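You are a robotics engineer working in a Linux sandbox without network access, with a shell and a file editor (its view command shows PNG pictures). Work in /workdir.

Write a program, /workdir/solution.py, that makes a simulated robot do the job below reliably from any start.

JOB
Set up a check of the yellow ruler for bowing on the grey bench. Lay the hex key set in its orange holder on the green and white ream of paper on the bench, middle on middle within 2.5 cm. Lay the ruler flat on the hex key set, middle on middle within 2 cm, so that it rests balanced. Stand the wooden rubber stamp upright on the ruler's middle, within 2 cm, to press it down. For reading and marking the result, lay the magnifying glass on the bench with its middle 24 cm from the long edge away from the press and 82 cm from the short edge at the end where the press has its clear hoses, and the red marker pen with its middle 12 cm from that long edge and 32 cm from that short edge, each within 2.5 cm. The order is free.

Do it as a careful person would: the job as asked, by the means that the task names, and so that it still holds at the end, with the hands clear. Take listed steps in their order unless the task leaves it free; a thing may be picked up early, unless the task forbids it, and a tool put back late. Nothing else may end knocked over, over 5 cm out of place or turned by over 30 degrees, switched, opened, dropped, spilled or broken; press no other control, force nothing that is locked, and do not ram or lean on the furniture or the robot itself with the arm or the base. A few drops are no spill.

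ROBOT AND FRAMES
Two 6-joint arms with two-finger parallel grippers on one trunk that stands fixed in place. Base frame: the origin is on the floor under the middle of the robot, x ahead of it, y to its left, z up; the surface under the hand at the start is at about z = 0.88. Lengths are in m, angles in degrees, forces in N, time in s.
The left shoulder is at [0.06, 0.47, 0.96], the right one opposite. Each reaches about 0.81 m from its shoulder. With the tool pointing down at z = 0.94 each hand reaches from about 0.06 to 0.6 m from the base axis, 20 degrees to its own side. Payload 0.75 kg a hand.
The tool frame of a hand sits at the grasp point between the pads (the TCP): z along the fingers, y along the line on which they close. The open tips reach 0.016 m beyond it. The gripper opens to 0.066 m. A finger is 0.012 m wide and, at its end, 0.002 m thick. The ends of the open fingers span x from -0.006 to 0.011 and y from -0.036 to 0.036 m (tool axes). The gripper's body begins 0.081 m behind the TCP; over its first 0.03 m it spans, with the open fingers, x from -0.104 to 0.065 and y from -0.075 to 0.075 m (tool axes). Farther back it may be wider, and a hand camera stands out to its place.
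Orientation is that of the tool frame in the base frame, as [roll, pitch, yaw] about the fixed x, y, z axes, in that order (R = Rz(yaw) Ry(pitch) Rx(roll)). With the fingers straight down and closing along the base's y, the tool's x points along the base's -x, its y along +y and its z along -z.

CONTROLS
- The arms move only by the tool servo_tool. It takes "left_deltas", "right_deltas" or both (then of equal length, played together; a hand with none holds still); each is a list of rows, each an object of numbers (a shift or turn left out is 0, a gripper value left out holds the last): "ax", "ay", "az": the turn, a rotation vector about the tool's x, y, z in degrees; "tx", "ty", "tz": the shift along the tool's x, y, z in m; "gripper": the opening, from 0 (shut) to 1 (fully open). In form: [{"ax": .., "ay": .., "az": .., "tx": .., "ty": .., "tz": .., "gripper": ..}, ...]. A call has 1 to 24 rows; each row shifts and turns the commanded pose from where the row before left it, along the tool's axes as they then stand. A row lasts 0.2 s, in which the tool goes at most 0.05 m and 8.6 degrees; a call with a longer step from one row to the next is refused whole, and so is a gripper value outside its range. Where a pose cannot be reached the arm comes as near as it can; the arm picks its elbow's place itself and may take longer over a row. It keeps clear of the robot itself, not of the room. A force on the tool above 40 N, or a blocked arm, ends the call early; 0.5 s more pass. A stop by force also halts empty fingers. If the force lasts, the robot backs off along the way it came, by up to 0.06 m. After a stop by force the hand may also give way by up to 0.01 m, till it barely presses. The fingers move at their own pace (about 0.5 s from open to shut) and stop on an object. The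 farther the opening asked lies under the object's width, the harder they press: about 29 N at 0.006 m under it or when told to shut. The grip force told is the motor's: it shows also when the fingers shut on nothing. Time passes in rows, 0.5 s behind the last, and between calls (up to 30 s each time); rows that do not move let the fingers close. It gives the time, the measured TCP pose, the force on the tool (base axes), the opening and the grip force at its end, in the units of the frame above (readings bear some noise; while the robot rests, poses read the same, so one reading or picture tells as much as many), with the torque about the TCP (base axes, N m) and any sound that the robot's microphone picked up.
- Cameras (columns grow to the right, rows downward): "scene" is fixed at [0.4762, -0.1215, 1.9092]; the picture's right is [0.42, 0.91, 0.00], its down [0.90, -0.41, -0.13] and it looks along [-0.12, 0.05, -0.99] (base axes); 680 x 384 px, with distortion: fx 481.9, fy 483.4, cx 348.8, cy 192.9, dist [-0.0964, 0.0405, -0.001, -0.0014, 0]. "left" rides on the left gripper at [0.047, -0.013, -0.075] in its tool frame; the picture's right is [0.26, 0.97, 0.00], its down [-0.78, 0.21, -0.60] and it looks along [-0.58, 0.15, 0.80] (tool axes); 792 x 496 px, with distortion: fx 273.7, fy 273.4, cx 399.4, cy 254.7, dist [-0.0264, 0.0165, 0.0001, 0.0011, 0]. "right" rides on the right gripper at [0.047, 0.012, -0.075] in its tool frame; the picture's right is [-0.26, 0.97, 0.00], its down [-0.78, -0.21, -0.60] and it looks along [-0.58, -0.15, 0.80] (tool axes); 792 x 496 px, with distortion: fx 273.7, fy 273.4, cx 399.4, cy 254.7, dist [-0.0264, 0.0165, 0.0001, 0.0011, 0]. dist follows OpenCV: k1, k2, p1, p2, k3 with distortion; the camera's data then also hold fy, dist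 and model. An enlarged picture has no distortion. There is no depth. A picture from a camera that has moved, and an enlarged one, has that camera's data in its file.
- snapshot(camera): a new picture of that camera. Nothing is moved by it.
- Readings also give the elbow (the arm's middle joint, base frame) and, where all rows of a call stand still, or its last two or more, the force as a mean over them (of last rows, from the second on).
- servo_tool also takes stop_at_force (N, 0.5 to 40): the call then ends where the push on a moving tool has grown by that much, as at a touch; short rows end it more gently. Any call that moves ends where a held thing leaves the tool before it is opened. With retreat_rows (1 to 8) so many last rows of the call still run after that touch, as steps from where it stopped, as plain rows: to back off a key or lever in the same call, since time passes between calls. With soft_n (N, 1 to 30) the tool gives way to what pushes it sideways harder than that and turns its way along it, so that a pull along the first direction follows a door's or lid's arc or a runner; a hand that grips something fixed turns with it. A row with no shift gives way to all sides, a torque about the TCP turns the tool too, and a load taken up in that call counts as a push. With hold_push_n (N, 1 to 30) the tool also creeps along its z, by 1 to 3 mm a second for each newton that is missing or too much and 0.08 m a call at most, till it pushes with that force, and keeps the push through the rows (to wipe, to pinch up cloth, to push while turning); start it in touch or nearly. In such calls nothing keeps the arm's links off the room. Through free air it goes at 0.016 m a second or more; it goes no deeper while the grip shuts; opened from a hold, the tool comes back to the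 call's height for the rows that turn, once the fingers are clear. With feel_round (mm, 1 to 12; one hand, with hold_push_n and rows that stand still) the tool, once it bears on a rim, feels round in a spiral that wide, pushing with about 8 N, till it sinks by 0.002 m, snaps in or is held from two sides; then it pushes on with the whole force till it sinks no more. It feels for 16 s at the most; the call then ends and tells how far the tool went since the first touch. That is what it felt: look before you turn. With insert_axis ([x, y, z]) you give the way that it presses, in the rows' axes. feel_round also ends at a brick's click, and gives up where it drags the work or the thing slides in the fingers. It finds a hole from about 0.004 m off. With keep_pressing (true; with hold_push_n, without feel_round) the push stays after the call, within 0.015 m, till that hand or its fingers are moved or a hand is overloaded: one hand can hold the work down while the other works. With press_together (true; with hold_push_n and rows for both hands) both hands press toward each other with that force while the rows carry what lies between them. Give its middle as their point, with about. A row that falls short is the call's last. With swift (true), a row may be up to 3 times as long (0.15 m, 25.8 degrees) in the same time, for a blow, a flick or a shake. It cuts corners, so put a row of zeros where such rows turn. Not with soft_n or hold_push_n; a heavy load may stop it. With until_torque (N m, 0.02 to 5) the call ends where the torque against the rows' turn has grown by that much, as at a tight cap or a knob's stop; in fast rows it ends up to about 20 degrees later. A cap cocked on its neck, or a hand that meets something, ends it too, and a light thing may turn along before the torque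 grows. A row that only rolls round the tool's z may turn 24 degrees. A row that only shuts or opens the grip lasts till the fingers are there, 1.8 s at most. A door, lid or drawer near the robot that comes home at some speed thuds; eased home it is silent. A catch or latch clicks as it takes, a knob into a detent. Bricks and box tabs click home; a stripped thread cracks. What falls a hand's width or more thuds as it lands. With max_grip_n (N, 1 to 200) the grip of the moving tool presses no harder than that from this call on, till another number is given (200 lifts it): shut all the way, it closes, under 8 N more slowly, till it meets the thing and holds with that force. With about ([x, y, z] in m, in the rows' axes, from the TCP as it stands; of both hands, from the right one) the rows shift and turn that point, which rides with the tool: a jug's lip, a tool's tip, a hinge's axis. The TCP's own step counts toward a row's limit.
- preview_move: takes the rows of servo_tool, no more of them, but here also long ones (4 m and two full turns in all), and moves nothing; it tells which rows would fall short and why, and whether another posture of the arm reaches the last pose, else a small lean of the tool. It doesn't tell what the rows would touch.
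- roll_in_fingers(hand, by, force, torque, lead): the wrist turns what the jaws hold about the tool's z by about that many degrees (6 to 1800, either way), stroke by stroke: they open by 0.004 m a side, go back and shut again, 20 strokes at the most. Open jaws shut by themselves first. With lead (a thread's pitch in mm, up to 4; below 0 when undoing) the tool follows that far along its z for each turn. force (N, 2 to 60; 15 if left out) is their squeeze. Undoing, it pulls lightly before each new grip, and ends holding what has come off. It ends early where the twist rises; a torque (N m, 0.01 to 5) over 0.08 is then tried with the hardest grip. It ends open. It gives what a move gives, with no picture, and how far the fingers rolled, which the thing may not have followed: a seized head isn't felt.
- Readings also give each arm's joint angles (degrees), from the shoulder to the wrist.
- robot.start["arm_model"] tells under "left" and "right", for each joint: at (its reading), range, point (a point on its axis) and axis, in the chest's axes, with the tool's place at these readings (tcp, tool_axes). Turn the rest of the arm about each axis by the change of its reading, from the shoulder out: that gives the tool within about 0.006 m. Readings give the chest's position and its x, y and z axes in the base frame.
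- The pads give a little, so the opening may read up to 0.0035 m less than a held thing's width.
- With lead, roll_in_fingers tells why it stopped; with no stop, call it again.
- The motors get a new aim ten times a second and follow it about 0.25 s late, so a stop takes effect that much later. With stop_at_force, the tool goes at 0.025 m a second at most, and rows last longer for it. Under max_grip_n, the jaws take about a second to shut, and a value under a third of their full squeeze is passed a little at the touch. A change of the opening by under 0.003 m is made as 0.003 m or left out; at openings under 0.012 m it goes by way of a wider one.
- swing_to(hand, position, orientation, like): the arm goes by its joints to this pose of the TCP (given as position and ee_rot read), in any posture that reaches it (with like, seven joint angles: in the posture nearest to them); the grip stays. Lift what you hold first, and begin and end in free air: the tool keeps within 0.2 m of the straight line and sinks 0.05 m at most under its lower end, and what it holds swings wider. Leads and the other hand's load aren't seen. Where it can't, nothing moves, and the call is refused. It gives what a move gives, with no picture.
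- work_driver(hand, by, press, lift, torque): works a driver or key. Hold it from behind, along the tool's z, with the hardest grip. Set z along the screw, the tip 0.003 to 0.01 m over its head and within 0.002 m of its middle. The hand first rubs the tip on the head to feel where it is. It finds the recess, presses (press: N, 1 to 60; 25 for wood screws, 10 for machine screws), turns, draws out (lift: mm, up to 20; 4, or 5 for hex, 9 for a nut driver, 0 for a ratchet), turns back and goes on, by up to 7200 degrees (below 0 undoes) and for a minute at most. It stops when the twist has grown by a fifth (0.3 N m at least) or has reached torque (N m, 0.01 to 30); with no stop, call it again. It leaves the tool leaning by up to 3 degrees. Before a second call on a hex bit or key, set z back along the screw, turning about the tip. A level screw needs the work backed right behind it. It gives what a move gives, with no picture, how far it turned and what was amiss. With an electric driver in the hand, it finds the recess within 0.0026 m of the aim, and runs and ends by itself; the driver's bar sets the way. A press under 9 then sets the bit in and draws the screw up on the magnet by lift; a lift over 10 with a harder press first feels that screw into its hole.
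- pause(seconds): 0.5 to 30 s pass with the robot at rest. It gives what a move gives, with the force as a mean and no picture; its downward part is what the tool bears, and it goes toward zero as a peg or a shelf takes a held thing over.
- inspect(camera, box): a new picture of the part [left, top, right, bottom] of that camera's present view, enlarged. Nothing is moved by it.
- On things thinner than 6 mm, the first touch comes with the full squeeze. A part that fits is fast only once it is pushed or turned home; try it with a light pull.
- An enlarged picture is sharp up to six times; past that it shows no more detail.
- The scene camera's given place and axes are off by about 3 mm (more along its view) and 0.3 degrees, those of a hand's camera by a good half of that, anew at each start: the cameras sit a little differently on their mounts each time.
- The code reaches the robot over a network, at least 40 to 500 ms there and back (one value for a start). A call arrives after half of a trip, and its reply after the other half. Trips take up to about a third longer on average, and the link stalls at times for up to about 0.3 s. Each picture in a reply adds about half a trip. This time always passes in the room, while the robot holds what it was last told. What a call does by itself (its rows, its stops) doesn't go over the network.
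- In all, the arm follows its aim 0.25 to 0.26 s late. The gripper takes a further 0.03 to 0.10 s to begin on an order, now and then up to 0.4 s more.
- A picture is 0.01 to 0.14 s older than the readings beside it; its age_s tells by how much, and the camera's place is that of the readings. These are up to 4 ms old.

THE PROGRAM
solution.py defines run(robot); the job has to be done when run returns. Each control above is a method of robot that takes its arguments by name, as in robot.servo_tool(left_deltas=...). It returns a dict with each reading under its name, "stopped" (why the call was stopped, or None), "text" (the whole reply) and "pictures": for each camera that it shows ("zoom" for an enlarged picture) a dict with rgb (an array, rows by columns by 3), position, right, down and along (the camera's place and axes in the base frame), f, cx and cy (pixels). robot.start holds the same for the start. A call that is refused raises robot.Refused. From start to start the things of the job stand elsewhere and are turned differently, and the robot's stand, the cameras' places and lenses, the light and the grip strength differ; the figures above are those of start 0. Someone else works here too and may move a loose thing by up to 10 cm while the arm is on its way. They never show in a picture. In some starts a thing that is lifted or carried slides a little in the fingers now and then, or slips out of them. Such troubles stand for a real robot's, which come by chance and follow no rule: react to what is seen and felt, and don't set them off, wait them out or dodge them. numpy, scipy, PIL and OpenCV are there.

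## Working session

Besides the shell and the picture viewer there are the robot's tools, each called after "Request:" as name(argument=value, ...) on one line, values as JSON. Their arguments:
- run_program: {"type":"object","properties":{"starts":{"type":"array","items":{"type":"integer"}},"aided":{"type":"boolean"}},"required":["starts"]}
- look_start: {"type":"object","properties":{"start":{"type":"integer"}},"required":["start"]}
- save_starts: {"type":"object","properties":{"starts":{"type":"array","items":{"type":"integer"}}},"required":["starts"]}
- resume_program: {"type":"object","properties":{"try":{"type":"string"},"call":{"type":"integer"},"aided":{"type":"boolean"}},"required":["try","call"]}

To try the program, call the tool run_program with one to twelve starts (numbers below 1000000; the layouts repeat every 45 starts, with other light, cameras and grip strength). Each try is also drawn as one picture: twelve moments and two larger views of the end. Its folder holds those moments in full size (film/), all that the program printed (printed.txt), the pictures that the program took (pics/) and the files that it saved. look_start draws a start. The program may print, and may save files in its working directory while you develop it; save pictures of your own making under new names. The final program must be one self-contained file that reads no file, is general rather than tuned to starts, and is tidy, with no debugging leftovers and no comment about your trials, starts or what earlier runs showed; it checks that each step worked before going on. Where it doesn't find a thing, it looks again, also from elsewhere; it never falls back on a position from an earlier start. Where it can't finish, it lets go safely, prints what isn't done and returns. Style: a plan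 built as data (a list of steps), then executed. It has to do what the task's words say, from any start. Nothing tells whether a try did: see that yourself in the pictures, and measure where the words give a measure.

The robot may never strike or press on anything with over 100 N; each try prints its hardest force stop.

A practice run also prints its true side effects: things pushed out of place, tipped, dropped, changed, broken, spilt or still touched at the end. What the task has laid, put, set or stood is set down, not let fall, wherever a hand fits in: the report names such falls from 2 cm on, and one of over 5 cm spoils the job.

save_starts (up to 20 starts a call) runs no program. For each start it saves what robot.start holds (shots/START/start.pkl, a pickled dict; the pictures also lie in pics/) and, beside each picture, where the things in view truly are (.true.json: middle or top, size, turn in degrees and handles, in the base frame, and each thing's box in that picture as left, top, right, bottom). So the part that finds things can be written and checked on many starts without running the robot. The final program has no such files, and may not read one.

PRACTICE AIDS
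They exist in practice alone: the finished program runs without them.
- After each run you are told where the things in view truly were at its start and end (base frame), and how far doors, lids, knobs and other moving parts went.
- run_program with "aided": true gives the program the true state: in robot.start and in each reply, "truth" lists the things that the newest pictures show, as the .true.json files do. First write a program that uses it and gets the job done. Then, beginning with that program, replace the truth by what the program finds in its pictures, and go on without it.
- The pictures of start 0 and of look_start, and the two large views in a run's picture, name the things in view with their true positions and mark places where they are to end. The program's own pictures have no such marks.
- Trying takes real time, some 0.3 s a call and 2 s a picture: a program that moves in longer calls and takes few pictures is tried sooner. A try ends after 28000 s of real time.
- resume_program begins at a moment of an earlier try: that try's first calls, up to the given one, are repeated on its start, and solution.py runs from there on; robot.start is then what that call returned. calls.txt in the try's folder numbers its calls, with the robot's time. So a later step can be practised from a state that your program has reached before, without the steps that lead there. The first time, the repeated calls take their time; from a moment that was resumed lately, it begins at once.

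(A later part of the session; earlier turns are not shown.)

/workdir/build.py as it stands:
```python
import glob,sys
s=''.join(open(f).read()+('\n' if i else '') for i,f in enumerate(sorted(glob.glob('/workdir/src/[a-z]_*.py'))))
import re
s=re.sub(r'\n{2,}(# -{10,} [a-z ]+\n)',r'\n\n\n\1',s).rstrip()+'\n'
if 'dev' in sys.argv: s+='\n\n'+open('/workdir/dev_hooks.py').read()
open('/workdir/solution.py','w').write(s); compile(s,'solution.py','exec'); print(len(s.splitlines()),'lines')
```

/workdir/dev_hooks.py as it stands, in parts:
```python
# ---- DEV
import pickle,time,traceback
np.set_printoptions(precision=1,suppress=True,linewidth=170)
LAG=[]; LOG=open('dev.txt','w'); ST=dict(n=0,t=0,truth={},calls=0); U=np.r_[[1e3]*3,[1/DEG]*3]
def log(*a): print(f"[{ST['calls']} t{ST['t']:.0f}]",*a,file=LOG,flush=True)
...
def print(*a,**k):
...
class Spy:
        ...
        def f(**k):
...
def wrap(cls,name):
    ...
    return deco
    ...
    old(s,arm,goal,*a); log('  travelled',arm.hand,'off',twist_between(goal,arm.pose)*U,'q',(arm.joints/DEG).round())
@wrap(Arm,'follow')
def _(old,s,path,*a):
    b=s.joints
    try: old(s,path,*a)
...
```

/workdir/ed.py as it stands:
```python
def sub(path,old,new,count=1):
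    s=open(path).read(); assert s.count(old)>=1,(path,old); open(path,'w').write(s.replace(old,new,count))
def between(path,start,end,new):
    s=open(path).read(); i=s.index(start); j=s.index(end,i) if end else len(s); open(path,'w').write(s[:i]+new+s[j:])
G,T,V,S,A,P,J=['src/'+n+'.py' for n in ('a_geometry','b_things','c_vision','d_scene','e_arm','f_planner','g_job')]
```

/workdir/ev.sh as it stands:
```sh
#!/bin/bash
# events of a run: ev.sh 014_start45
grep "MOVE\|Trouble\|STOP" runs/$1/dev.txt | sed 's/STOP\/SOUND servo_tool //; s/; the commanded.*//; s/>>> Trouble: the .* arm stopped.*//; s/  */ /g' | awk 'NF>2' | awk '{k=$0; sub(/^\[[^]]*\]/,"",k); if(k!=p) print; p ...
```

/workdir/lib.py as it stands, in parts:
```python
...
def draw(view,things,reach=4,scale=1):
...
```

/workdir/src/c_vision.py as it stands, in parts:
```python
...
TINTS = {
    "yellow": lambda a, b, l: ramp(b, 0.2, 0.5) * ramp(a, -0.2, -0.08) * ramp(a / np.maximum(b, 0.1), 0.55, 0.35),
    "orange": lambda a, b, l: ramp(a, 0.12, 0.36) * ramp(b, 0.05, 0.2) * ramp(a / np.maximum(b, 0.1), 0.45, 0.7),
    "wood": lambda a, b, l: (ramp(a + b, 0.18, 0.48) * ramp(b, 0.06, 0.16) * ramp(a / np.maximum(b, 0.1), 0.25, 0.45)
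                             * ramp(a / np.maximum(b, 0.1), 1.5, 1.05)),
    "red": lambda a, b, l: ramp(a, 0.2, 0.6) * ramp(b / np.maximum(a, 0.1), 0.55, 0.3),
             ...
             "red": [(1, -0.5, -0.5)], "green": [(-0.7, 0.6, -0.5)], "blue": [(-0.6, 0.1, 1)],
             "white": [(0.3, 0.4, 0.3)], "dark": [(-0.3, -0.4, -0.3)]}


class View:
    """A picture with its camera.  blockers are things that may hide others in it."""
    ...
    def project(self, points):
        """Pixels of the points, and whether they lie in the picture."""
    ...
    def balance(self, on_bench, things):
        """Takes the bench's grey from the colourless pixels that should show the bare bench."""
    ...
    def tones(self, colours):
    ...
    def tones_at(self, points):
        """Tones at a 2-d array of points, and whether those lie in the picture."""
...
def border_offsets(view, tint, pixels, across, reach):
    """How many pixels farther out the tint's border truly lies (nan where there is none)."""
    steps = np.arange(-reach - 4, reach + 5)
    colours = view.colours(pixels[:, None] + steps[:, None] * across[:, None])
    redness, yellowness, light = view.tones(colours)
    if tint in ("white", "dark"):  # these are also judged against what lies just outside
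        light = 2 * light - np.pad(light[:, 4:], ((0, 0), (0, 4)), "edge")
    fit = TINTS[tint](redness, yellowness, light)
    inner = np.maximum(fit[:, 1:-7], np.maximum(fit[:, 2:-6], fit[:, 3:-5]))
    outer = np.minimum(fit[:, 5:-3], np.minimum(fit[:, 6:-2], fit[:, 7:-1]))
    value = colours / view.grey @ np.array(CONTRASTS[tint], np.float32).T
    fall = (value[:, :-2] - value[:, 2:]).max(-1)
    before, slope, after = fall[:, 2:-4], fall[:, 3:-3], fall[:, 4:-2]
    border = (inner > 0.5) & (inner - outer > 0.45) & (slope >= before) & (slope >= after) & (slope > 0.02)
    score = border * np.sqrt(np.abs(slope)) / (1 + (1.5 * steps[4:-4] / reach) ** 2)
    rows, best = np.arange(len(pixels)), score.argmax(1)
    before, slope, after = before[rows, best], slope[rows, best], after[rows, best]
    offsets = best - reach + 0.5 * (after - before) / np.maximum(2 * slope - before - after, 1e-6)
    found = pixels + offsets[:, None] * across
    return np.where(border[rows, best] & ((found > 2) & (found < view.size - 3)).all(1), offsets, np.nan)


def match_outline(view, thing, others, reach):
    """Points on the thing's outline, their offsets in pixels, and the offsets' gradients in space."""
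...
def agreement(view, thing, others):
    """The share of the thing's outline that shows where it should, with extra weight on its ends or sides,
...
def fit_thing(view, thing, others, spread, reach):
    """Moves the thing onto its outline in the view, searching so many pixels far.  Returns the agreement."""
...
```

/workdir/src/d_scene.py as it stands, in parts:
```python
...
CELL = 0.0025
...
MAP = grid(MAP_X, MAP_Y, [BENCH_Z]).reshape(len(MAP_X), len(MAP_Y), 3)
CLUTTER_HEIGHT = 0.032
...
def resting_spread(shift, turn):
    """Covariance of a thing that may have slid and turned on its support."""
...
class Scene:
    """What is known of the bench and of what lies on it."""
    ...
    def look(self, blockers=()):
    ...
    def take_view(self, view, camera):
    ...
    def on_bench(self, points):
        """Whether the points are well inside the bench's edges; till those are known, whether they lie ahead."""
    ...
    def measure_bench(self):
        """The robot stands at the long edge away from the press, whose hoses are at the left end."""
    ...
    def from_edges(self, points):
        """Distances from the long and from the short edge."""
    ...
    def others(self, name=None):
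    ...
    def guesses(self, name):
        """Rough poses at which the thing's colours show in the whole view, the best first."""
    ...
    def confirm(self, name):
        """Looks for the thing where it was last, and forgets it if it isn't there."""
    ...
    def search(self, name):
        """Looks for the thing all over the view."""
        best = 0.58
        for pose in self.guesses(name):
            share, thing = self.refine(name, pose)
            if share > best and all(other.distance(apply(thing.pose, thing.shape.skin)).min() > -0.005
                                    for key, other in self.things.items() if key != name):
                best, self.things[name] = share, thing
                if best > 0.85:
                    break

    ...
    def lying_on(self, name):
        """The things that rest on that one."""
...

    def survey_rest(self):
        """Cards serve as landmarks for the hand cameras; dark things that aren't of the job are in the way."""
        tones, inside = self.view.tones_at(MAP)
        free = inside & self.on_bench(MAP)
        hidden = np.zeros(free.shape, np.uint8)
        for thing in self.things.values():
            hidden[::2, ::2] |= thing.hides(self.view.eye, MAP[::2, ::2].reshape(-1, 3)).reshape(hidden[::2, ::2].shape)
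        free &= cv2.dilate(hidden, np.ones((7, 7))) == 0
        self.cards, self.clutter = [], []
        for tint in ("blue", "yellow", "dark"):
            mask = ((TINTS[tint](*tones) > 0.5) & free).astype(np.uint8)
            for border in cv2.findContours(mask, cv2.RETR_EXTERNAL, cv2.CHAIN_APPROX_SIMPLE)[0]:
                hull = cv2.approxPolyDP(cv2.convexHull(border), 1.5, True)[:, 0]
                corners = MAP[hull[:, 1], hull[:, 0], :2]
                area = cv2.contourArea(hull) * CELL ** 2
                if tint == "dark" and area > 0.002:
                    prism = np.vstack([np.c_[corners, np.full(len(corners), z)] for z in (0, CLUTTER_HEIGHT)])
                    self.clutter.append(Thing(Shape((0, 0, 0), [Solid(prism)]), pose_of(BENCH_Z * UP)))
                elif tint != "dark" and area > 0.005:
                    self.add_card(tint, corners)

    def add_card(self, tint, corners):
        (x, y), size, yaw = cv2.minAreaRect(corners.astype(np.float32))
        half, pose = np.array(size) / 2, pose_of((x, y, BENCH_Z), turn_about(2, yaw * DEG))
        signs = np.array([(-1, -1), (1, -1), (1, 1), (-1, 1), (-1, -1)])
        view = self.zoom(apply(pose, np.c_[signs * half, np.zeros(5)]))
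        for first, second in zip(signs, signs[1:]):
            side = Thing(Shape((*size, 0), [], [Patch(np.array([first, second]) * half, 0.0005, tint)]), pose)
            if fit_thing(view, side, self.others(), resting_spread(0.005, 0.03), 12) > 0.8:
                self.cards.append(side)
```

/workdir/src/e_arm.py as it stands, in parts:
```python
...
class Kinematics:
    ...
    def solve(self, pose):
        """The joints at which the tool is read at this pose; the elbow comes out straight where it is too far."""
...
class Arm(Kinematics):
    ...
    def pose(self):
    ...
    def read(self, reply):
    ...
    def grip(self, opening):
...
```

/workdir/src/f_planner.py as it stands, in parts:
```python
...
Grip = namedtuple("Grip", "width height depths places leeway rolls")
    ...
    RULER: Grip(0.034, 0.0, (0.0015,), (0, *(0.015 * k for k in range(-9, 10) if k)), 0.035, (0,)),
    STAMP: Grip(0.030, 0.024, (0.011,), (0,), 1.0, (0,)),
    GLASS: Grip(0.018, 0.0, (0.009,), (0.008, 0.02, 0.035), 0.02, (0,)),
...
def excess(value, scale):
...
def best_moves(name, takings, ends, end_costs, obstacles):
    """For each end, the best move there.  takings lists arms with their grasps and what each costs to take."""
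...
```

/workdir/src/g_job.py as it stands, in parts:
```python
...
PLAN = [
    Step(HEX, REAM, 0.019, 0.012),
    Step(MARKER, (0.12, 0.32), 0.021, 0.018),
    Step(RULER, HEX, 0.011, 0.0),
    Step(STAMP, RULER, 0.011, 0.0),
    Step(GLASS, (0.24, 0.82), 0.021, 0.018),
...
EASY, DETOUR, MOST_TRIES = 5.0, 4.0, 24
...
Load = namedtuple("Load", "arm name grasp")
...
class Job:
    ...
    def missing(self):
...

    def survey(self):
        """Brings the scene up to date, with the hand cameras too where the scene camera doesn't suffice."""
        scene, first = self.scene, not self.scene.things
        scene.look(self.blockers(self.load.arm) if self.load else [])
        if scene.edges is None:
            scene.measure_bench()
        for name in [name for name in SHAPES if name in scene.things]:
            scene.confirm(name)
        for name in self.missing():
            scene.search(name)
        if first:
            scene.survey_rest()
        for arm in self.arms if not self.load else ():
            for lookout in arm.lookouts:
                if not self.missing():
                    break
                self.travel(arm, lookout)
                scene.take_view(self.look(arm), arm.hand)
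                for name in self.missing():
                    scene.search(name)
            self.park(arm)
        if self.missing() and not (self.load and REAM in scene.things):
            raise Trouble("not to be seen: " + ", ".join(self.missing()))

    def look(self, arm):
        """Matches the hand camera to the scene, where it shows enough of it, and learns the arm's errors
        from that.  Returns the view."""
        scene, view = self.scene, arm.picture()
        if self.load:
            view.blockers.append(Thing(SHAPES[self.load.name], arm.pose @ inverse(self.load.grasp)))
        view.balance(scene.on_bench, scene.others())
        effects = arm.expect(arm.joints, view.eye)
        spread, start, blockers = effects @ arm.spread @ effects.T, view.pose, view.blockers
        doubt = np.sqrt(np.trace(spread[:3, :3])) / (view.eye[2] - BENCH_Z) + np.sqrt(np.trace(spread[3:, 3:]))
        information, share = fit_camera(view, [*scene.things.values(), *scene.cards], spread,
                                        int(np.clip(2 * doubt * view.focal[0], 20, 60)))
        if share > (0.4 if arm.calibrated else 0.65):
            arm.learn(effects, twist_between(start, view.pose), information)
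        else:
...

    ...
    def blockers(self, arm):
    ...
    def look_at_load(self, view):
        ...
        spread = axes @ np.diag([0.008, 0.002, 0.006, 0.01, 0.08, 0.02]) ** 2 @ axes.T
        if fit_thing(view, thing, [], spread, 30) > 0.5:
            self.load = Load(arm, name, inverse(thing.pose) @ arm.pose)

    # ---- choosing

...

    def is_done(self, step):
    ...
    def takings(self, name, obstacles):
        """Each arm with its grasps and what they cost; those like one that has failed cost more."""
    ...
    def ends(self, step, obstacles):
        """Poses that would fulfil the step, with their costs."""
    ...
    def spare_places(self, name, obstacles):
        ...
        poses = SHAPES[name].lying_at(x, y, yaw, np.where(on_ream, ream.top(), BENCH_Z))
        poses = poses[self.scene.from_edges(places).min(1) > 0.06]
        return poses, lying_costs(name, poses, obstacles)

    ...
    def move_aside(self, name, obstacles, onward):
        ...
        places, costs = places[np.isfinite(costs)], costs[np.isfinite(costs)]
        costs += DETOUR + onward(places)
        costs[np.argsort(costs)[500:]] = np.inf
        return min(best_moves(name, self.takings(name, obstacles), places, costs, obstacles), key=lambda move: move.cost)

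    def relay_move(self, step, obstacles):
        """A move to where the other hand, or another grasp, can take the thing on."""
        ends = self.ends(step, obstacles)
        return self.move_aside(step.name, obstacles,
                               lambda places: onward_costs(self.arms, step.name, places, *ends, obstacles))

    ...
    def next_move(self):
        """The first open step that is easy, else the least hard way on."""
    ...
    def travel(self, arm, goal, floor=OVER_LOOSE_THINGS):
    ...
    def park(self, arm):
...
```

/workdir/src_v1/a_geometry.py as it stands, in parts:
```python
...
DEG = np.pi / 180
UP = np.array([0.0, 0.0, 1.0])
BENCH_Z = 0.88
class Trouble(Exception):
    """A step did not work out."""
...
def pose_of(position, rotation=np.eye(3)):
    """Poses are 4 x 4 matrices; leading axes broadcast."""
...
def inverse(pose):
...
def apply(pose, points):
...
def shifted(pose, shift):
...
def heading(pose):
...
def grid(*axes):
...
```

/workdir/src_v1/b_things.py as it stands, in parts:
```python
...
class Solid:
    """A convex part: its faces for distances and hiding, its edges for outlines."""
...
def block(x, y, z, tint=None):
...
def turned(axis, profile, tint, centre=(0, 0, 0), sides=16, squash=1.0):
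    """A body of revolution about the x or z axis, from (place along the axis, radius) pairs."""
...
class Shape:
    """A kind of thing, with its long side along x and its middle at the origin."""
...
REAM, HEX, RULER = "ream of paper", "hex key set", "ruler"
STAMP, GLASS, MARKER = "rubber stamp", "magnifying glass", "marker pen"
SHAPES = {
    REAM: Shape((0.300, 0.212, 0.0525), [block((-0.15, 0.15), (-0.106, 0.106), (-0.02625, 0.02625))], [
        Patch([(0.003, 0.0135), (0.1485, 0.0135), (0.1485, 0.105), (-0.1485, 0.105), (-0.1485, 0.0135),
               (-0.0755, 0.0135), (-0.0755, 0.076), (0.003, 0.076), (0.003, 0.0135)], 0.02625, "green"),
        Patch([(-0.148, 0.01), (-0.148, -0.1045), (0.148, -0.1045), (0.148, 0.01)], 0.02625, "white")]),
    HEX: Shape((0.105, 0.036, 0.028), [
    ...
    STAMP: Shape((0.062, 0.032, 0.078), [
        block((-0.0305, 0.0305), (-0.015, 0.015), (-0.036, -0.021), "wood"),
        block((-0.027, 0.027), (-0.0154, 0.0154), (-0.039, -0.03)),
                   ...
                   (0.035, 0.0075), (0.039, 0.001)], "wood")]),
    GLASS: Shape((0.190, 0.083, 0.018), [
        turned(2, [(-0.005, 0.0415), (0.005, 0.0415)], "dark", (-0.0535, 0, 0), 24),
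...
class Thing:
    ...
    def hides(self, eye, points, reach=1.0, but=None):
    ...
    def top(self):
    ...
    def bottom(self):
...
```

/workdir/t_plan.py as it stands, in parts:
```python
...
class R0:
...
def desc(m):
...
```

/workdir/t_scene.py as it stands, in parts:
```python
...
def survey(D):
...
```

View /workdir/pics/m.jpg

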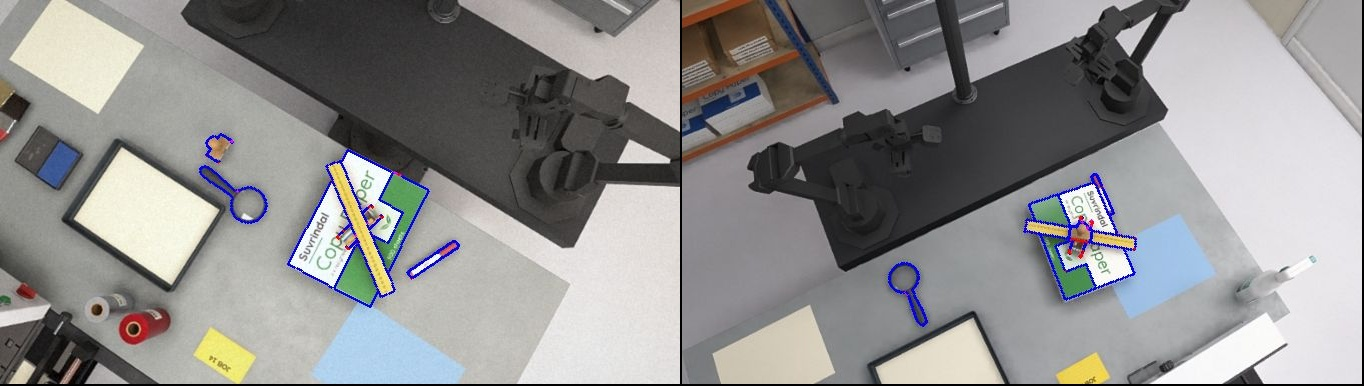

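```bash
cd /workdir && head -12 runs/014_start74/dev.txt | cut -c1-230; head -1 runs/014_start55/dev.txt | cut -c1-250; cat >> lib.py <<'E'
import pickle as _pk
def load_view(run,n):
    d=_pk.load(open(glob.glob(f'/workdir/runs/{run}/v{n:03d}_*.pkl')[0],'rb'))
    v=View.__new__(View); v.image=cv2.imdecode(d['png'],1).astype(np.float32); v.focal,v.centre,v.lens,v.pose,v.grey=(d[k] for k in('focal','centre','lens','pose','grey'))
    v.size=np.array(v.image.shape[1::-1]); v.blockers=[Thing(Shape((0,0,0),[Solid(c) for c in cs]),p) for cs,p in d['blockers']]
    return v,{k:Thing(SHAPES[k],p) for k,p in d['things']},d['edges']
def load_pic(path):
    import json
    d=json.load(open(path[:-4]+'.json')); d['rgb']=cv2.imread(path)[:,:,::-1]; return d
E
cat runs/014_start74/pics/003_scene.json; ls runs/014_start74/pics | grep png | head -22 | tr '\n' ' '
cat > t7.py <<'E'
from lib import *
class NoZoom(Scene):
    def zoom(s,p): return s.view
ims=[]
for r in ('014_start55','014_start74'):
    v,T,E=load_view(r,1) if r.endswith('55') else (None,)*3
    S=NoZoom(None); S.take_view(View(load_pic(f'runs/{r}/pics/003_scene.png')),'scene'); S.measure_bench()
    for n in SHAPES: S.search(n)
    if T: S.things=T
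    S.survey_rest(); print(list(S.things),S.view.grey); S.view.blockers=S.clutter; ims.append(draw(S.view,list(S.things.values())+S.cards))
cv2.imwrite('pics/m.jpg',np.hstack(ims))
E
python3 t7.py
```

```text
[14 t18]   travelled left off [-1.2  2.3  1.  -0.  -0.1 -0.1] q [-48.  20.  56.  -4. 114. -24.]
[15 t18]     mount [-0.  -1.5 -0.6]
[15 t18]   look v1 reach 60 share 0.99 moved [11.3  1.8  9.1 -3.5  6.   1.2] sd [0.9 0.8 0.7 0.1 0.2 0.1] grey [148. 151. 154.]
[16 t24]   travelled left off [ 0.6  0.2  0.7  0.1 -0.  -0.2] q [-17. -15.  92.   3. 116. -15.]
[17 t24]   look v2 reach 23 share 0.99 moved [-0.1 -3.7 -0.3 -0.3  0.1  0.1] sd [1.8 2.3 2.7 0.4 0.3 0.1] grey [141. 143. 147.]
[18 t30]   travelled left off [ 0.8  2.6 -0.7  0.3 -0.2  0.3] q [-67.  22.  49.   6. 122.  -4.]
[19 t30]   look v3 reach 20 share 0.94 moved [-0.6  0.9  0.5  0.  -0.2 -0.1] sd [0.6 0.6 0.5 0.1 0.1 0.1] grey [152. 154. 158.]
[20 t36]   travelled left off [ 0.  -0.   1.2 -0.1 -0.1  0.1] q [-82. -31. 108.   7. 102. -10.]
[21 t37] survey v4  rea:0.460,0.068,0.880,172 hex:0.360,0.230,0.881,-0 rul:0.365,-0.198,0.880,0 rub:0.330,-0.254,0.880,0 mar:0.352,0.421,0.880,-0 mag:0.373,-0.433,0.880,-1
[21 t37]    miss {'hex': 191, 'mar': 233, 'mag': 156}
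[21 t37] MOVE hex key set left cost 4.7 lean 23 roll 0 s -15 to [460.3  67.7 946.5] yaw -48
[21 t37] >>> The left hand moves the hex key set.
[15 t4] survey v1  rea:0.424,0.107,0.880,4 hex:0.400,0.312,0.881,-0 rul:0.403,-0.052,0.880,-0 rub:0.436,-0.280,0.880,-0 mag:0.425,-0.413,0.880,-1 mar:0.381,0.491,0.880,-0
{"position": [0.7507, -0.2434, 2.2596], "right": [0.4608, 0.8875, 0.0], "down": [0.8221, -0.4269, -0.3767], "along": [-0.3343, 0.1736, -0.9264], "f": 481.9, "cx": 348.8, "cy": 192.9, "fy": 483.4, "dist": [-0.0964, 0.0405, -0.001, -0.0014, 0], "model": "radial", "age_s": 0.12}000_left.png 000_right.png 000_scene.png 003_scene.png 004_zoom.png 005_zoom.png 006_zoom.png 007_zoom.png 008_zoom.png 010_zoom.png 011_zoom.png 012_zoom.png 013_zoom.png 014_zoom.png 017_left.png 020_left.png 023_left.png 030_scene.png 031_left.png 033_scene.png 034_left.png 042_left.png ['ream of paper', 'hex key set', 'ruler', 'rubber stamp', 'magnifying glass', 'marker pen'] [170.988 171.648 166.216]
['ream of paper', 'hex key set', 'ruler', 'rubber stamp', 'magnifying glass', 'marker pen'] [155.574 156.908 157.924]
```

View /workdir/pics/m.jpg

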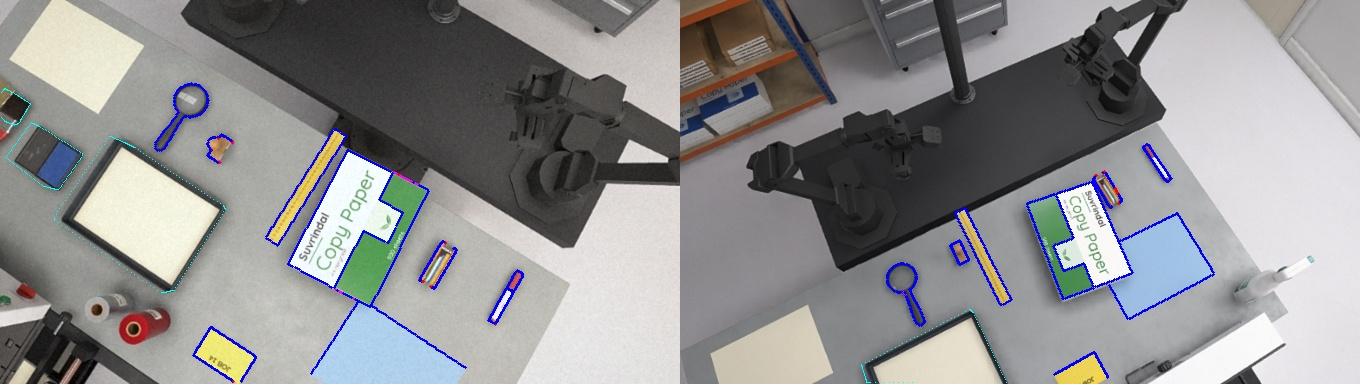

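```bash
cd /workdir && cat > t_replay.py <<'E'
from t_plan import *
class NoZoom(Scene):
    def zoom(s,p): return s.view
def job_at(run,n=None):
    ns=sorted(int(f.split('/')[-1][1:4]) for f in glob.glob(f'runs/{run}/v*_scene.pkl'))
    J=Job(R0()); S=J.scene=NoZoom(None); v,S.things,S.edges=load_view(run,ns[0])
    S.take_view(View(load_pic(f'runs/{run}/pics/003_scene.png')),'scene'); S.survey_rest()
    S.view,S.things,_=load_view(run,n or ns[-1])
    for a in J.arms: a.joints=a.solve(a.rest_pose)
    return J
E
cat > t7.py <<'E'
from t_replay import *
for r,st in (('014_start55',PLAN[3]),('014_start74',PLAN[4])):
    J=job_at(r); S=J.scene; ob=S.others(st.name); print(r,[J.is_done(s) for s in PLAN],[c.min() for _,_,c in J.takings(st.name,ob)],J.ends(st,ob)[1].min(),S.lying_on(st.name))
    print([ (k,round(t.bottom(),4),round(t.top(),4)) for k,t in S.things.items()])
    try: print(desc(J.next_move()))
    except Trouble as e: print(e)
E
python3 t7.py
```

```text
014_start55 [np.True_, np.True_, np.True_, np.False_, np.True_] [np.float64(inf), np.float64(0.00037634163548397277)] 4.350986034605308e-06 []
[('ream of paper', np.float64(0.88), np.float64(0.9325)), ('rubber stamp', np.float64(0.88), np.float64(0.958)), ('hex key set', np.float64(0.9335), np.float64(0.9605)), ('marker pen', np.float64(0.8796), np.float64(0.898)), ('magnifying glass', np.float64(0.88), np.float64(0.898)), ('ruler', np.float64(0.9605), np.float64(0.9635))]
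no way was found to go on
014_start74 [np.True_, np.True_, np.True_, np.True_, np.False_] [np.float64(inf), np.float64(0.0014298992898749774)] 0.7010056091741464 []
[('ream of paper', np.float64(0.88), np.float64(0.9325)), ('magnifying glass', np.float64(0.88), np.float64(0.898)), ('hex key set', np.float64(0.9335), np.float64(0.9605)), ('ruler', np.float64(0.9605), np.float64(0.9635)), ('rubber stamp', np.float64(0.9635), np.float64(1.0415)), ('marker pen', np.float64(0.8796), np.float64(0.898))]
mag/r c5.0 l0 s22
```

```bash
cd /workdir && cat > t7.py <<'E'
from t_replay import *
r='014_start74'; J=job_at(r); S=J.scene; S.clutter=[]; _,T,_=load_view(r,4); S.things={k:T[k] for k in (REAM,HEX,RULER,STAMP)}
S.take_view(View(load_pic(f'runs/{r}/pics/003_scene.png')),'scene')
print([ (p[:3,3],heading(p)/DEG) for p in S.guesses(GLASS)])
ims=[]
for n in (8,10,11):
    v=View(load_pic(f'runs/{r}/pics/{n:03d}_zoom.png')); v.grey=S.view.grey; t=Thing(SHAPES[GLASS],T[GLASS].pose)
    print(n,fit_thing(v,t,[],resting_spread(.02,.3),20),v.size); ims.append(cv2.resize(draw(v,[t]),(440,300)))
cv2.imwrite('pics/m.jpg',np.hstack(ims))
E
python3 t7.py; sed -n '3,16p' runs/014_start74/calls.txt | tr '\n' ';'
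```

```text
[(array([ 0.375, -0.436,  0.889]), np.float64(0.0)), (array([ 0.268, -0.436,  0.889]), np.float64(180.0)), (array([ 0.32 , -0.488,  0.889]), np.float64(-90.00000000000001))]
8 0.47425785915449087 [680 385]
10 0.4769489519013963 [680 385]
11 0.485177199930785 [680 385]
3 3.9 s snapshot;4 5.6 s inspect;5 6.2 s inspect;6 7.4 s inspect;7 8.1 s inspect;8 9.0 s inspect;9 9.4 s inspect;10 9.8 s inspect;11 11.4 s inspect;12 12.2 s inspect;13 12.6 s inspect;14 17.7 s servo_tool;15 17.9 s snapshot;16 23.8 s servo_tool;
```

View /workdir/pics/m.jpg

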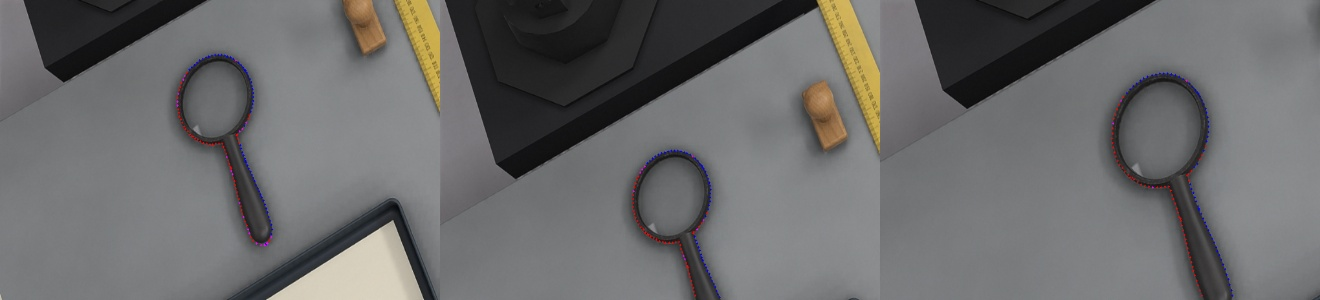

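```bash
cd /workdir && cp -r src src_v2 && python3 - <<'E'
exec(open('ed.py').read())
between(V,'    redness, yellowness, light = view.tones(colours)','    value = colours / view.grey','''    redness, yellowness, light = view.tones(colours)
    fit = TINTS[tint](redness, yellowness, light)
    inner = np.maximum(fit[:, 1:-7], np.maximum(fit[:, 2:-6], fit[:, 3:-5]))
    outer = np.minimum(fit[:, 5:-3], np.minimum(fit[:, 6:-2], fit[:, 7:-1]))
    border = (inner > 0.5) & (inner - outer > 0.45)
    if tint in LIGHT_STEPS:
        step = light[:, 2:-6] - light[:, 6:-2]
        border |= ((step / LIGHT_STEPS[tint] > 1)
                   & (TINTS[tint](redness[:, 2:-6], yellowness[:, 2:-6], light[:, 2:-6] + step) > 0.5))
''')
sub(V,'''    border = (inner > 0.5) & (inner - outer > 0.45) & (slope >= before) & (slope >= after) & (slope > 0.02)''','''    border &= (slope >= before) & (slope >= after) & (slope > 0.02)''')
sub(V,'''             "white": [(0.3, 0.4, 0.3)], "dark": [(-0.3, -0.4, -0.3)]}
''','''             "white": [(0.3, 0.4, 0.3)], "dark": [(-0.3, -0.4, -0.3)]}
# The colourless tints are also known by a step in log(brightness) against what lies just outside.
LIGHT_STEPS = {"white": 0.08, "dark": -0.22}
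''')
E
cat > t_share.py <<'E'
from t_plan import *
import collections,os
R=collections.defaultdict(list); rng=np.random.default_rng(0)
for run in sorted(glob.glob(f'runs/{sys.argv[1]}*')):
    run=run[5:]; 
    for f in sorted(glob.glob(f'runs/{run}/v*_hand.pkl'))+sorted(glob.glob(f'runs/{run}/v*_load.pkl')):
        n=int(f.split('/')[-1][1:4]); v,T,E=load_view(run,n); kind=f[-8:-4]
        for k,t in T.items():
            if np.linalg.norm(t.pose[:3,3]-v.eye)<.22:
                o=[x for x in T.values() if x is not t]; a=agreement(v,t,o)
                if a is not None:
                    R[kind,k].append((a,run,n))
                    if kind=='hand':
                        an=rng.uniform(0,7); t2=Thing(t.shape,shifted(t.pose,.035*np.r_[np.cos(an),np.sin(an),0])); R['false',k].append((fit_thing(v,t2,o,resting_spread(.004,.05),14),run,n))
    # first zooms
    n0=min(int(f.split('/')[-1][1:4]) for f in glob.glob(f'runs/{run}/v*_scene.pkl')); v0,T,E=load_view(run,n0); S=Scene(None); S.edges=E; S.things=T; best={}
    for f in sorted(glob.glob(f'runs/{run}/pics/0[01]*_zoom.png')):
        v=View(load_pic(f)); v.balance(S.on_bench,S.others())
        for k,t in T.items():
            if v.project(apply(t.pose,t.shape.corners))[1].all() and np.linalg.norm(v.project(t.pose[:3,3])[0]-v.size/2)<40 and k not in best:
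                best[k]=1; R['zoom',k].append((fit_thing(v,Thing(t.shape,t.pose),S.others(k),resting_spread(.02,.3),20),run,f[-12:-9]))
for k in sorted(R):
    a=sorted(R[k]); s=np.array([x[0] for x in a]); print(k[0],k[1][:3],len(a),np.percentile(s,[0,5,25,50,95,100]).round(2),[x[1][9:]+':'+str(x[2]) for x in a[:2]] if k[0]!='false' else '')
E
(SRC=src_v2 OMP_NUM_THREADS=1 python3 t_share.py 014 > /tmp/o1.txt 2>&1 & OMP_NUM_THREADS=1 python3 t_share.py 014 > /tmp/o2.txt 2>&1; wait; grep "mag\|mar\|rea" /tmp/o1.txt | cut -c1-50; echo; cat /tmp/o2.txt)
```

```text
false mag 34 [0.   0.   0.03 0.1  0.23 0.36] 
false mar 37 [0.   0.   0.   0.01 0.27 0.35] 
false rea 47 [0.   0.01 0.02 0.07 0.41 0.69] 
hand mag 34 [0.33 0.52 0.63 0.92 1.   1.  ] ['55:4
hand mar 37 [0.   0.61 0.85 0.88 0.96 0.96] ['69:2
hand rea 47 [0.52 0.85 0.95 0.97 1.   1.  ] ['57:3
load mag 14 [0.14 0.53 0.83 0.87 0.98 1.  ] ['69:4
load mar 16 [0.45 0.64 0.75 0.79 0.94 0.98] ['74:6
zoom mag 8 [0.6  0.61 0.67 0.72 0.89 0.9 ] ['61:01
zoom mar 8 [0.93 0.93 0.95 0.97 1.   1.  ] ['69:01
zoom rea 8 [0.83 0.86 0.95 0.99 1.   1.  ] ['46:00

false hex 76 [0.   0.   0.   0.09 0.55 0.92] 
false mag 34 [0.   0.   0.01 0.07 0.2  0.31] 
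false mar 37 [0.   0.   0.   0.   0.27 0.31] 
false rea 47 [0.   0.   0.02 0.08 0.41 0.72] 
false rub 41 [0.   0.   0.   0.   0.17 0.32] 
false rul 37 [0.   0.   0.   0.   0.91 0.95] 
hand hex 76 [0.12 0.73 0.95 0.98 1.   1.  ] ['61:32', '57:32']
hand mag 34 [0.56 0.76 0.81 0.93 1.   1.  ] ['55:41', '69:74']
hand mar 37 [0.   0.6  0.85 0.87 0.96 0.97] ['69:23', '61:17']
hand rea 47 [0.52 0.85 0.95 0.97 1.   1.  ] ['57:34', '57:32']
hand rub 41 [0.4  0.48 0.65 0.84 0.99 1.  ] ['57:41', '57:40']
hand rul 37 [0.51 0.67 0.91 0.98 1.   1.  ] ['61:50', '61:48']
load hex 14 [0.71 0.75 0.87 0.93 0.99 0.99] ['55:10', '55:12']
load mag 14 [0.15 0.56 0.81 0.86 1.   1.  ] ['69:44', '61:62']
load mar 16 [0.68 0.7  0.75 0.79 0.94 0.98] ['45:10', '57:21']
load rub 18 [0.7  0.73 0.75 0.86 0.92 0.93] ['74:54', '47:74']
load rul 18 [0.83 0.87 0.95 0.96 1.   1.  ] ['69:57', '55:46']
zoom hex 8 [0.92 0.92 0.94 0.95 1.   1.  ] ['61:005', '57:005']
zoom mag 8 [0.86 0.87 0.91 0.97 1.   1.  ] ['69:009', '57:011']
zoom mar 8 [0.93 0.93 0.95 0.97 1.   1.  ] ['69:013', '74:012']
zoom rea 8 [0.83 0.87 0.98 1.   1.   1.  ] ['46:004', '69:004']
zoom rub 8 [0.61 0.64 0.76 0.82 0.97 0.98] ['46:010', '55:007']
zoom rul 8 [0.98 0.99 1.   1.   1.   1.  ] ['45:007', '46:008']
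```

```bash
cd /workdir && cat > t7.py <<'E'
from t_plan import *
ims=[]
for run,n in (('014_start46',10),('014_start55',7),('014_start69',7)):
    v0,T,E=load_view(run,1); S=Scene(None); S.edges=E; S.things=T
    v=View(load_pic(f'runs/{run}/pics/{n:03d}_zoom.png')); v.balance(S.on_bench,S.others()); t=Thing(SHAPES[STAMP],T[STAMP].pose)
    print(fit_thing(v,t,S.others(STAMP),resting_spread(.02,.3),20),v.grey); c=v.project(t.pose[:3,3])[0].astype(int); im=draw(v,[t],scale=2)
    ims.append(cv2.resize(im[max(2*c[1]-250,0):2*c[1]+250,2*c[0]-250:2*c[0]+250],(400,400)))
top=np.hstack(ims); b=np.hstack([cv2.resize(cv2.imread(glob.glob(f'runs/{r}/v{n:03d}_*.jpg')[0]),(600,376)) for r,n in (('014_start69',44),('014_start57',41))])
cv2.imwrite('pics/m.jpg',np.vstack([top,b]))
E
python3 t7.py; grep "load v4[46]" -A9 runs/014_start69/dev.txt | grep "load\|touch" | cut -c1-200
```

```text
0.6121235970621979 [163.731 167.045 170.405]
0.6872414084251961 [142.148 142.594 138.887]
0.9199138690632875 [150.737 147.704 142.035]
[203 t276]     load v44 share 0.14136215159716398 change in tool axes [0. 0. 0. 0. 0. 0.] width 16.2
[212 t286]     load v46 share 1.0 change in tool axes [-0.4 -0.2  8.7 -0.  -4.3  0.1] width 16.2
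[222 t298]     touch z [ 7.9  6.6  5.7  3.1  1.7 -0.1 -0.2 -0.1] xy [2.2 0.9]
```

View /workdir/pics/m.jpg

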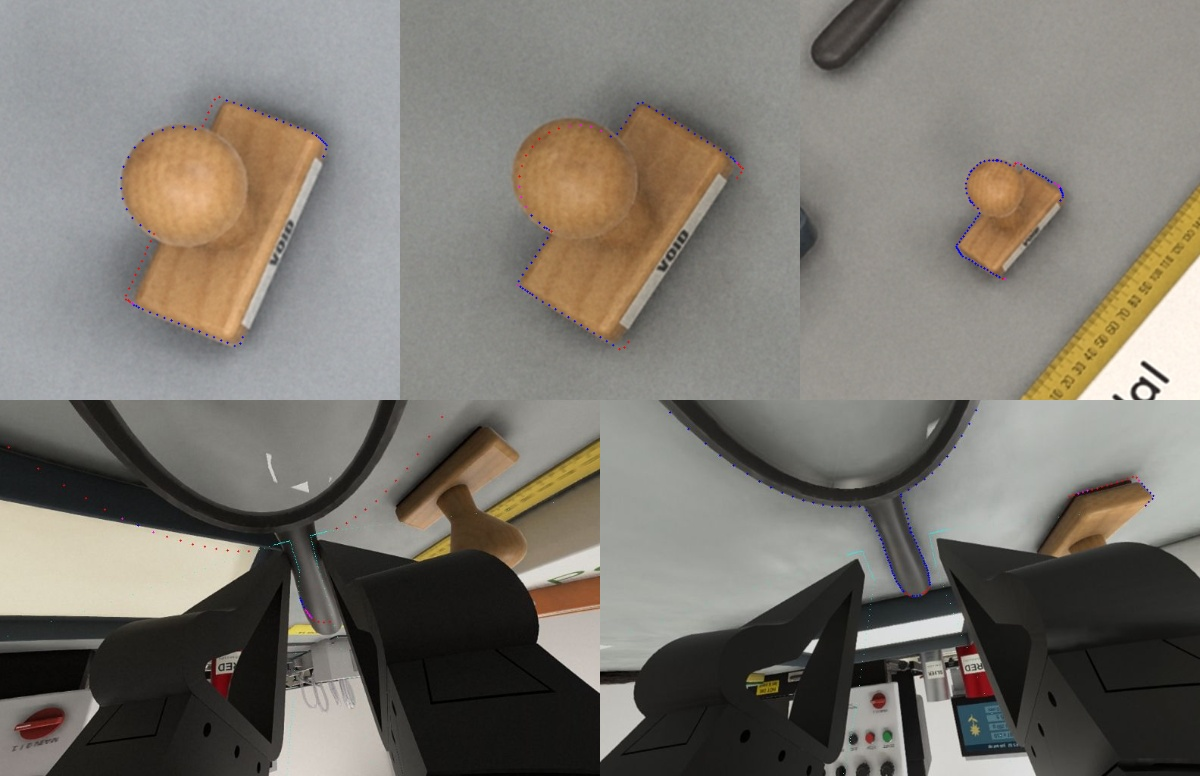

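```bash
cd /workdir && cat > t_stamp.py <<'E'
from t_plan import *
data=[]
for run in sorted(glob.glob('runs/014*')):
    run=run[5:]; k=0
    for f in sorted(glob.glob(f'runs/{run}/v*_hand.pkl')):
        v,T,E=load_view(run,int(f.split('/')[-1][1:4]))
        if STAMP in T and np.linalg.norm(T[STAMP].pose[:3,3]-v.eye)<.3 and k<4:
            o=[x for n,x in T.items() if n!=STAMP]
            if len(match_outline(v,T[STAMP],o,6)[0])>70: data.append((v,T[STAMP].pose,o,14)); k+=1
    n0=min(int(f.split('/')[-1][1:4]) for f in glob.glob(f'runs/{run}/v*_scene.pkl')); v0,T,E=load_view(run,n0); S=Scene(None); S.edges=E; S.things=T
    for f in sorted(glob.glob(f'runs/{run}/pics/0[01]*_zoom.png')):
        v=View(load_pic(f)); t=T[STAMP]
        if np.linalg.norm(v.project(t.pose[:3,3])[0]-v.size/2)<40: v.balance(S.on_bench,S.others()); data.append((v,t.pose,S.others(STAMP),20)); break
print(len(data))
def shape(p):
    L,W,top,c,zk,rk,zt,rn=p/1000
    return Shape((0.062,0.032,0.078),[
        Solid(np.vstack([grid((-L,L),(c-W,W-c),(-0.036,top-c)),grid((c-L,L-c),(-W,W),(-0.036,top-c)),grid((c-L,L-c),(c-W,W-c),[top])]),'wood'),
        block((-0.027,0.027),(-W-.0004,W+.0004),(-0.039,-0.03)),
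        turned(2,[(top,0.008),(-0.003,rn)],'wood'),
        turned(2,[(-0.003,rn),(zk-0.013,rk-.0025),(zk-.006,rk-.0003),(zk,rk),(zk+.43*(zt-zk),rk*.86),(zk+.75*(zt-zk),rk*.56),(zt,0.002)],'wood')])
def score(p):
    sh=shape(p); out=[]
    for v,pose,o,r in data:
        t=Thing(sh,pose); a=fit_thing(v,t,o,resting_spread(.005,.1),r); pts,off,g=match_outline(v,t,o,8); mm=off/np.linalg.norm(g,axis=1)*1e3
        out.append((a,np.mean(np.exp(-np.nan_to_num(mm,nan=9)**2/1.0))))
    return np.array(out)
p=np.array([30.5,15,-21,2,25,15,39,6.5]); best=score(p)[:,1].mean(); print(best)
for step in (1.5,1,.5):
    for i in range(len(p)):
        for d in (1,-1):
            while True:
                q=p.copy(); q[i]+=d*step*(.5 if i in(0,1,5) else 1)
                if q[3]<.4: break
                s=score(q)[:,1].mean()
                if s>best+.001: p,best=q,s
                else: break
    print(p,best,flush=True)
print(score(p)[:,0].round(2))
E
OMP_NUM_THREADS=1 python3 t_stamp.py
```

```text
33
0.7597380101277605
[ 30.5   15.   -21.     2.    26.5   15.75  39.     6.5 ] 0.8350099880650926
[ 30.5   14.5  -21.     2.    25.5   15.75  39.     7.5 ] 0.8544773614508735
[ 30.5   14.75 -21.5    2.    25.5   15.75  39.     7.  ] 0.872959842171502
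[1.   0.91 1.   1.   1.   1.   1.   0.92 1.   0.97 1.   0.93 1.   0.83 0.98 1.   1.   1.   0.98 0.94 0.86 1.   1.   0.92 0.9  0.92 1.   1.   0.99 1.   1.   1.   1.  ]
```

```bash
cd /workdir && python3 - <<'E'
exec(open('ed.py').read())
between(T,'        block((-0.0305, 0.0305), (-0.015, 0.015), (-0.036, -0.021), "wood"),','    GLASS: Shape(','''        Solid(np.vstack([grid((-0.0305, 0.0305), (-0.0128, 0.0128), (-0.036, -0.0235)),
                         grid((-0.0285, 0.0285), (-0.0148, 0.0148), (-0.036, -0.0235)),
                         grid((-0.0285, 0.0285), (-0.0128, 0.0128), [-0.0215])]), "wood"),
        block((-0.027, 0.027), (-0.0152, 0.0152), (-0.039, -0.03)),
        turned(2, [(-0.0215, 0.008), (-0.003, 0.007)], "wood"),
        turned(2, [(-0.003, 0.007), (0.0125, 0.0132), (0.0195, 0.0154), (0.0255, 0.0157), (0.0313, 0.0135),
                   (0.0356, 0.0088), (0.039, 0.002)], "wood")]),
''')
sub(P,'STAMP: Grip(0.030,','STAMP: Grip(0.031,')
# survey: clutter only once everything is found
between(J,'    def survey(self):','    def look(self, arm):','''    def survey(self):
        """Brings the scene up to date, with the hand cameras too where the scene camera doesn't suffice."""
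        scene = self.scene
        scene.look(self.blockers(self.load.arm) if self.load else [])
        overview = scene.view
        if scene.edges is None:
            scene.measure_bench()
        for name in [name for name in SHAPES if name in scene.things]:
            scene.confirm(name)
        for name in self.missing():
            scene.search(name)
        if not scene.cards:
            scene.find_cards()
        for arm in self.arms if not self.load else ():
            for lookout in arm.lookouts:
                if not self.missing():
                    break
                self.travel(arm, lookout)
                scene.take_view(self.look(arm), arm.hand)
                for name in self.missing():
                    scene.search(name)
            self.park(arm)
        if self.missing() and not (self.load and REAM in scene.things):
            raise Trouble("not to be seen: " + ", ".join(self.missing()))
        if not scene.clutter and not self.load:
            scene.find_clutter(overview)

''')
between(S,'    def survey_rest(self):','    def add_card(','''    def patches(self, view, tint, least_area):
        """The corners of the patches of that tint on the bench, apart from the things of the job."""
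        tones, inside = view.tones_at(MAP)
        hidden = np.zeros(inside.shape, np.uint8)
        for thing in self.things.values():
            hidden[::2, ::2] |= thing.hides(view.eye, MAP[::2, ::2].reshape(-1, 3)).reshape(hidden[::2, ::2].shape)
        mask = (TINTS[tint](*tones) > 0.5) & inside & self.on_bench(MAP) & (cv2.dilate(hidden, np.ones((7, 7))) == 0)
        for border in cv2.findContours(mask.astype(np.uint8), cv2.RETR_EXTERNAL, cv2.CHAIN_APPROX_SIMPLE)[0]:
            hull = cv2.approxPolyDP(cv2.convexHull(border), 1.5, True)[:, 0]
            if cv2.contourArea(hull) * CELL ** 2 > least_area:
                yield MAP[hull[:, 1], hull[:, 0], :2]

    def find_clutter(self, view):
        """Dark things that aren't of the job, such as the tray, are in the way."""
        for corners in self.patches(view, "dark", 0.002):
            prism = np.vstack([np.c_[corners, np.full(len(corners), z)] for z in (0, CLUTTER_HEIGHT)])
            self.clutter.append(Thing(Shape((0, 0, 0), [Solid(prism)]), pose_of(BENCH_Z * UP)))

    def find_cards(self):
        """The sides of the cards on the bench serve as landmarks for the hand cameras."""
        for tint in ("blue", "yellow"):
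            for corners in self.patches(self.view, tint, 0.005):
                self.add_card(tint, corners)

''')
between(J,'        if fit_thing(view, thing, [], spread, 30) > 0.5:','    # ---- choosing','''        best = 0.5
        for slide in (0, 0.006, 0.012):
            slid = Thing(thing.shape, shifted(thing.pose, -slide * UP))
            share = fit_thing(view, slid, [], spread, 30)
            if share > best:
                best, self.load = share + 0.1, Load(arm, name, inverse(slid.pose) @ arm.pose)

''')
sub(J,'''        poses = poses[self.scene.from_edges(places).min(1) > 0.06]
''','''        poses = poses[self.scene.from_edges(apply(poses, SHAPES[name].corners)).min((1, 2)) > 0.01]
''')
between(J,'''        costs += DETOUR + onward(places)''','    def relay_move(','''        costs += DETOUR + onward(places)
        moves = []
        for arm, grasps, taking in self.takings(name, obstacles):
            stretch = excess(np.linalg.norm(places[:, :3, 3] - arm.shoulder, axis=1) - 0.52, 0.07)
            likely = np.argsort(costs + stretch)[:400]
            moves += best_moves(name, [(arm, grasps, taking)], places[likely], costs[likely], obstacles)
        return min(moves, key=lambda move: move.cost)

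''')
sub('t_scene.py','S.survey_rest()','S.find_cards(); S.find_clutter(S.view)')
sub('t_replay.py','S.survey_rest()','S.find_clutter(S.view)')
D='dev_hooks.py'
sub(D,'''@wrap(Arm,'follow')
def _(old,s,path,*a):
''','''RNG=np.random.default_rng(); DROPS={}
@wrap(Arm,'follow')
def _(old,s,path,*a):
    ld=ST['job'].load
    if ld and a and a[0]==.02 and len(path)>6 and DROPS.get(ld.name,0)<FORCE.get(ld.name,0):
        DROPS[ld.name]=DROPS.get(ld.name,0)+1; k=int(RNG.integers(3,len(path))); old(s,path[:k],*a)
        log('FORCED DROP',ld.name,k,len(path),(s.pose@inverse(ld.grasp))[:3,3]*1e3); s.grip(s.width+.006); s.grip(0); raise Trouble('dropped on purpose')
''')
sub(D,"import pickle,time,traceback\n","import pickle,time,traceback\nFORCE={}\n")
sub('build.py',"if 'dev' in sys.argv: s+='\\n\\n'+open('/workdir/dev_hooks.py').read()","""if 'dev' in sys.argv:
    d=open('/workdir/dev_hooks.py').read()
    for a in sys.argv:
        if a.startswith('FORCE='): d=d.replace('FORCE={}',a)
        if a.startswith('MOST_TRIES='): d=d.replace('\\nnp.set_print','\\n'+a+'\\nnp.set_print')
    s+='\\n\\n'+d""")
E
sed -i 's/grep "MOVE\\|Trouble\\|STOP"/grep "MOVE\\|Trouble\\|STOP\\|FORCED"/' ev.sh
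python3 t7.py >/dev/null 2>&1; cat > t7.py <<'E'
from t_replay import *
for r in ('014_start55','014_start74'):
    J=job_at(r); print(desc(J.next_move()))
E
python3 t7.py; python3 build.py dev 'FORCE={HEX:2,RULER:1,STAMP:1,MARKER:1,GLASS:1}' MOST_TRIES=16
```

```text
rub/r c4.8 l0 s1
mag/r c5.0 l0 s22
1628 lines
```

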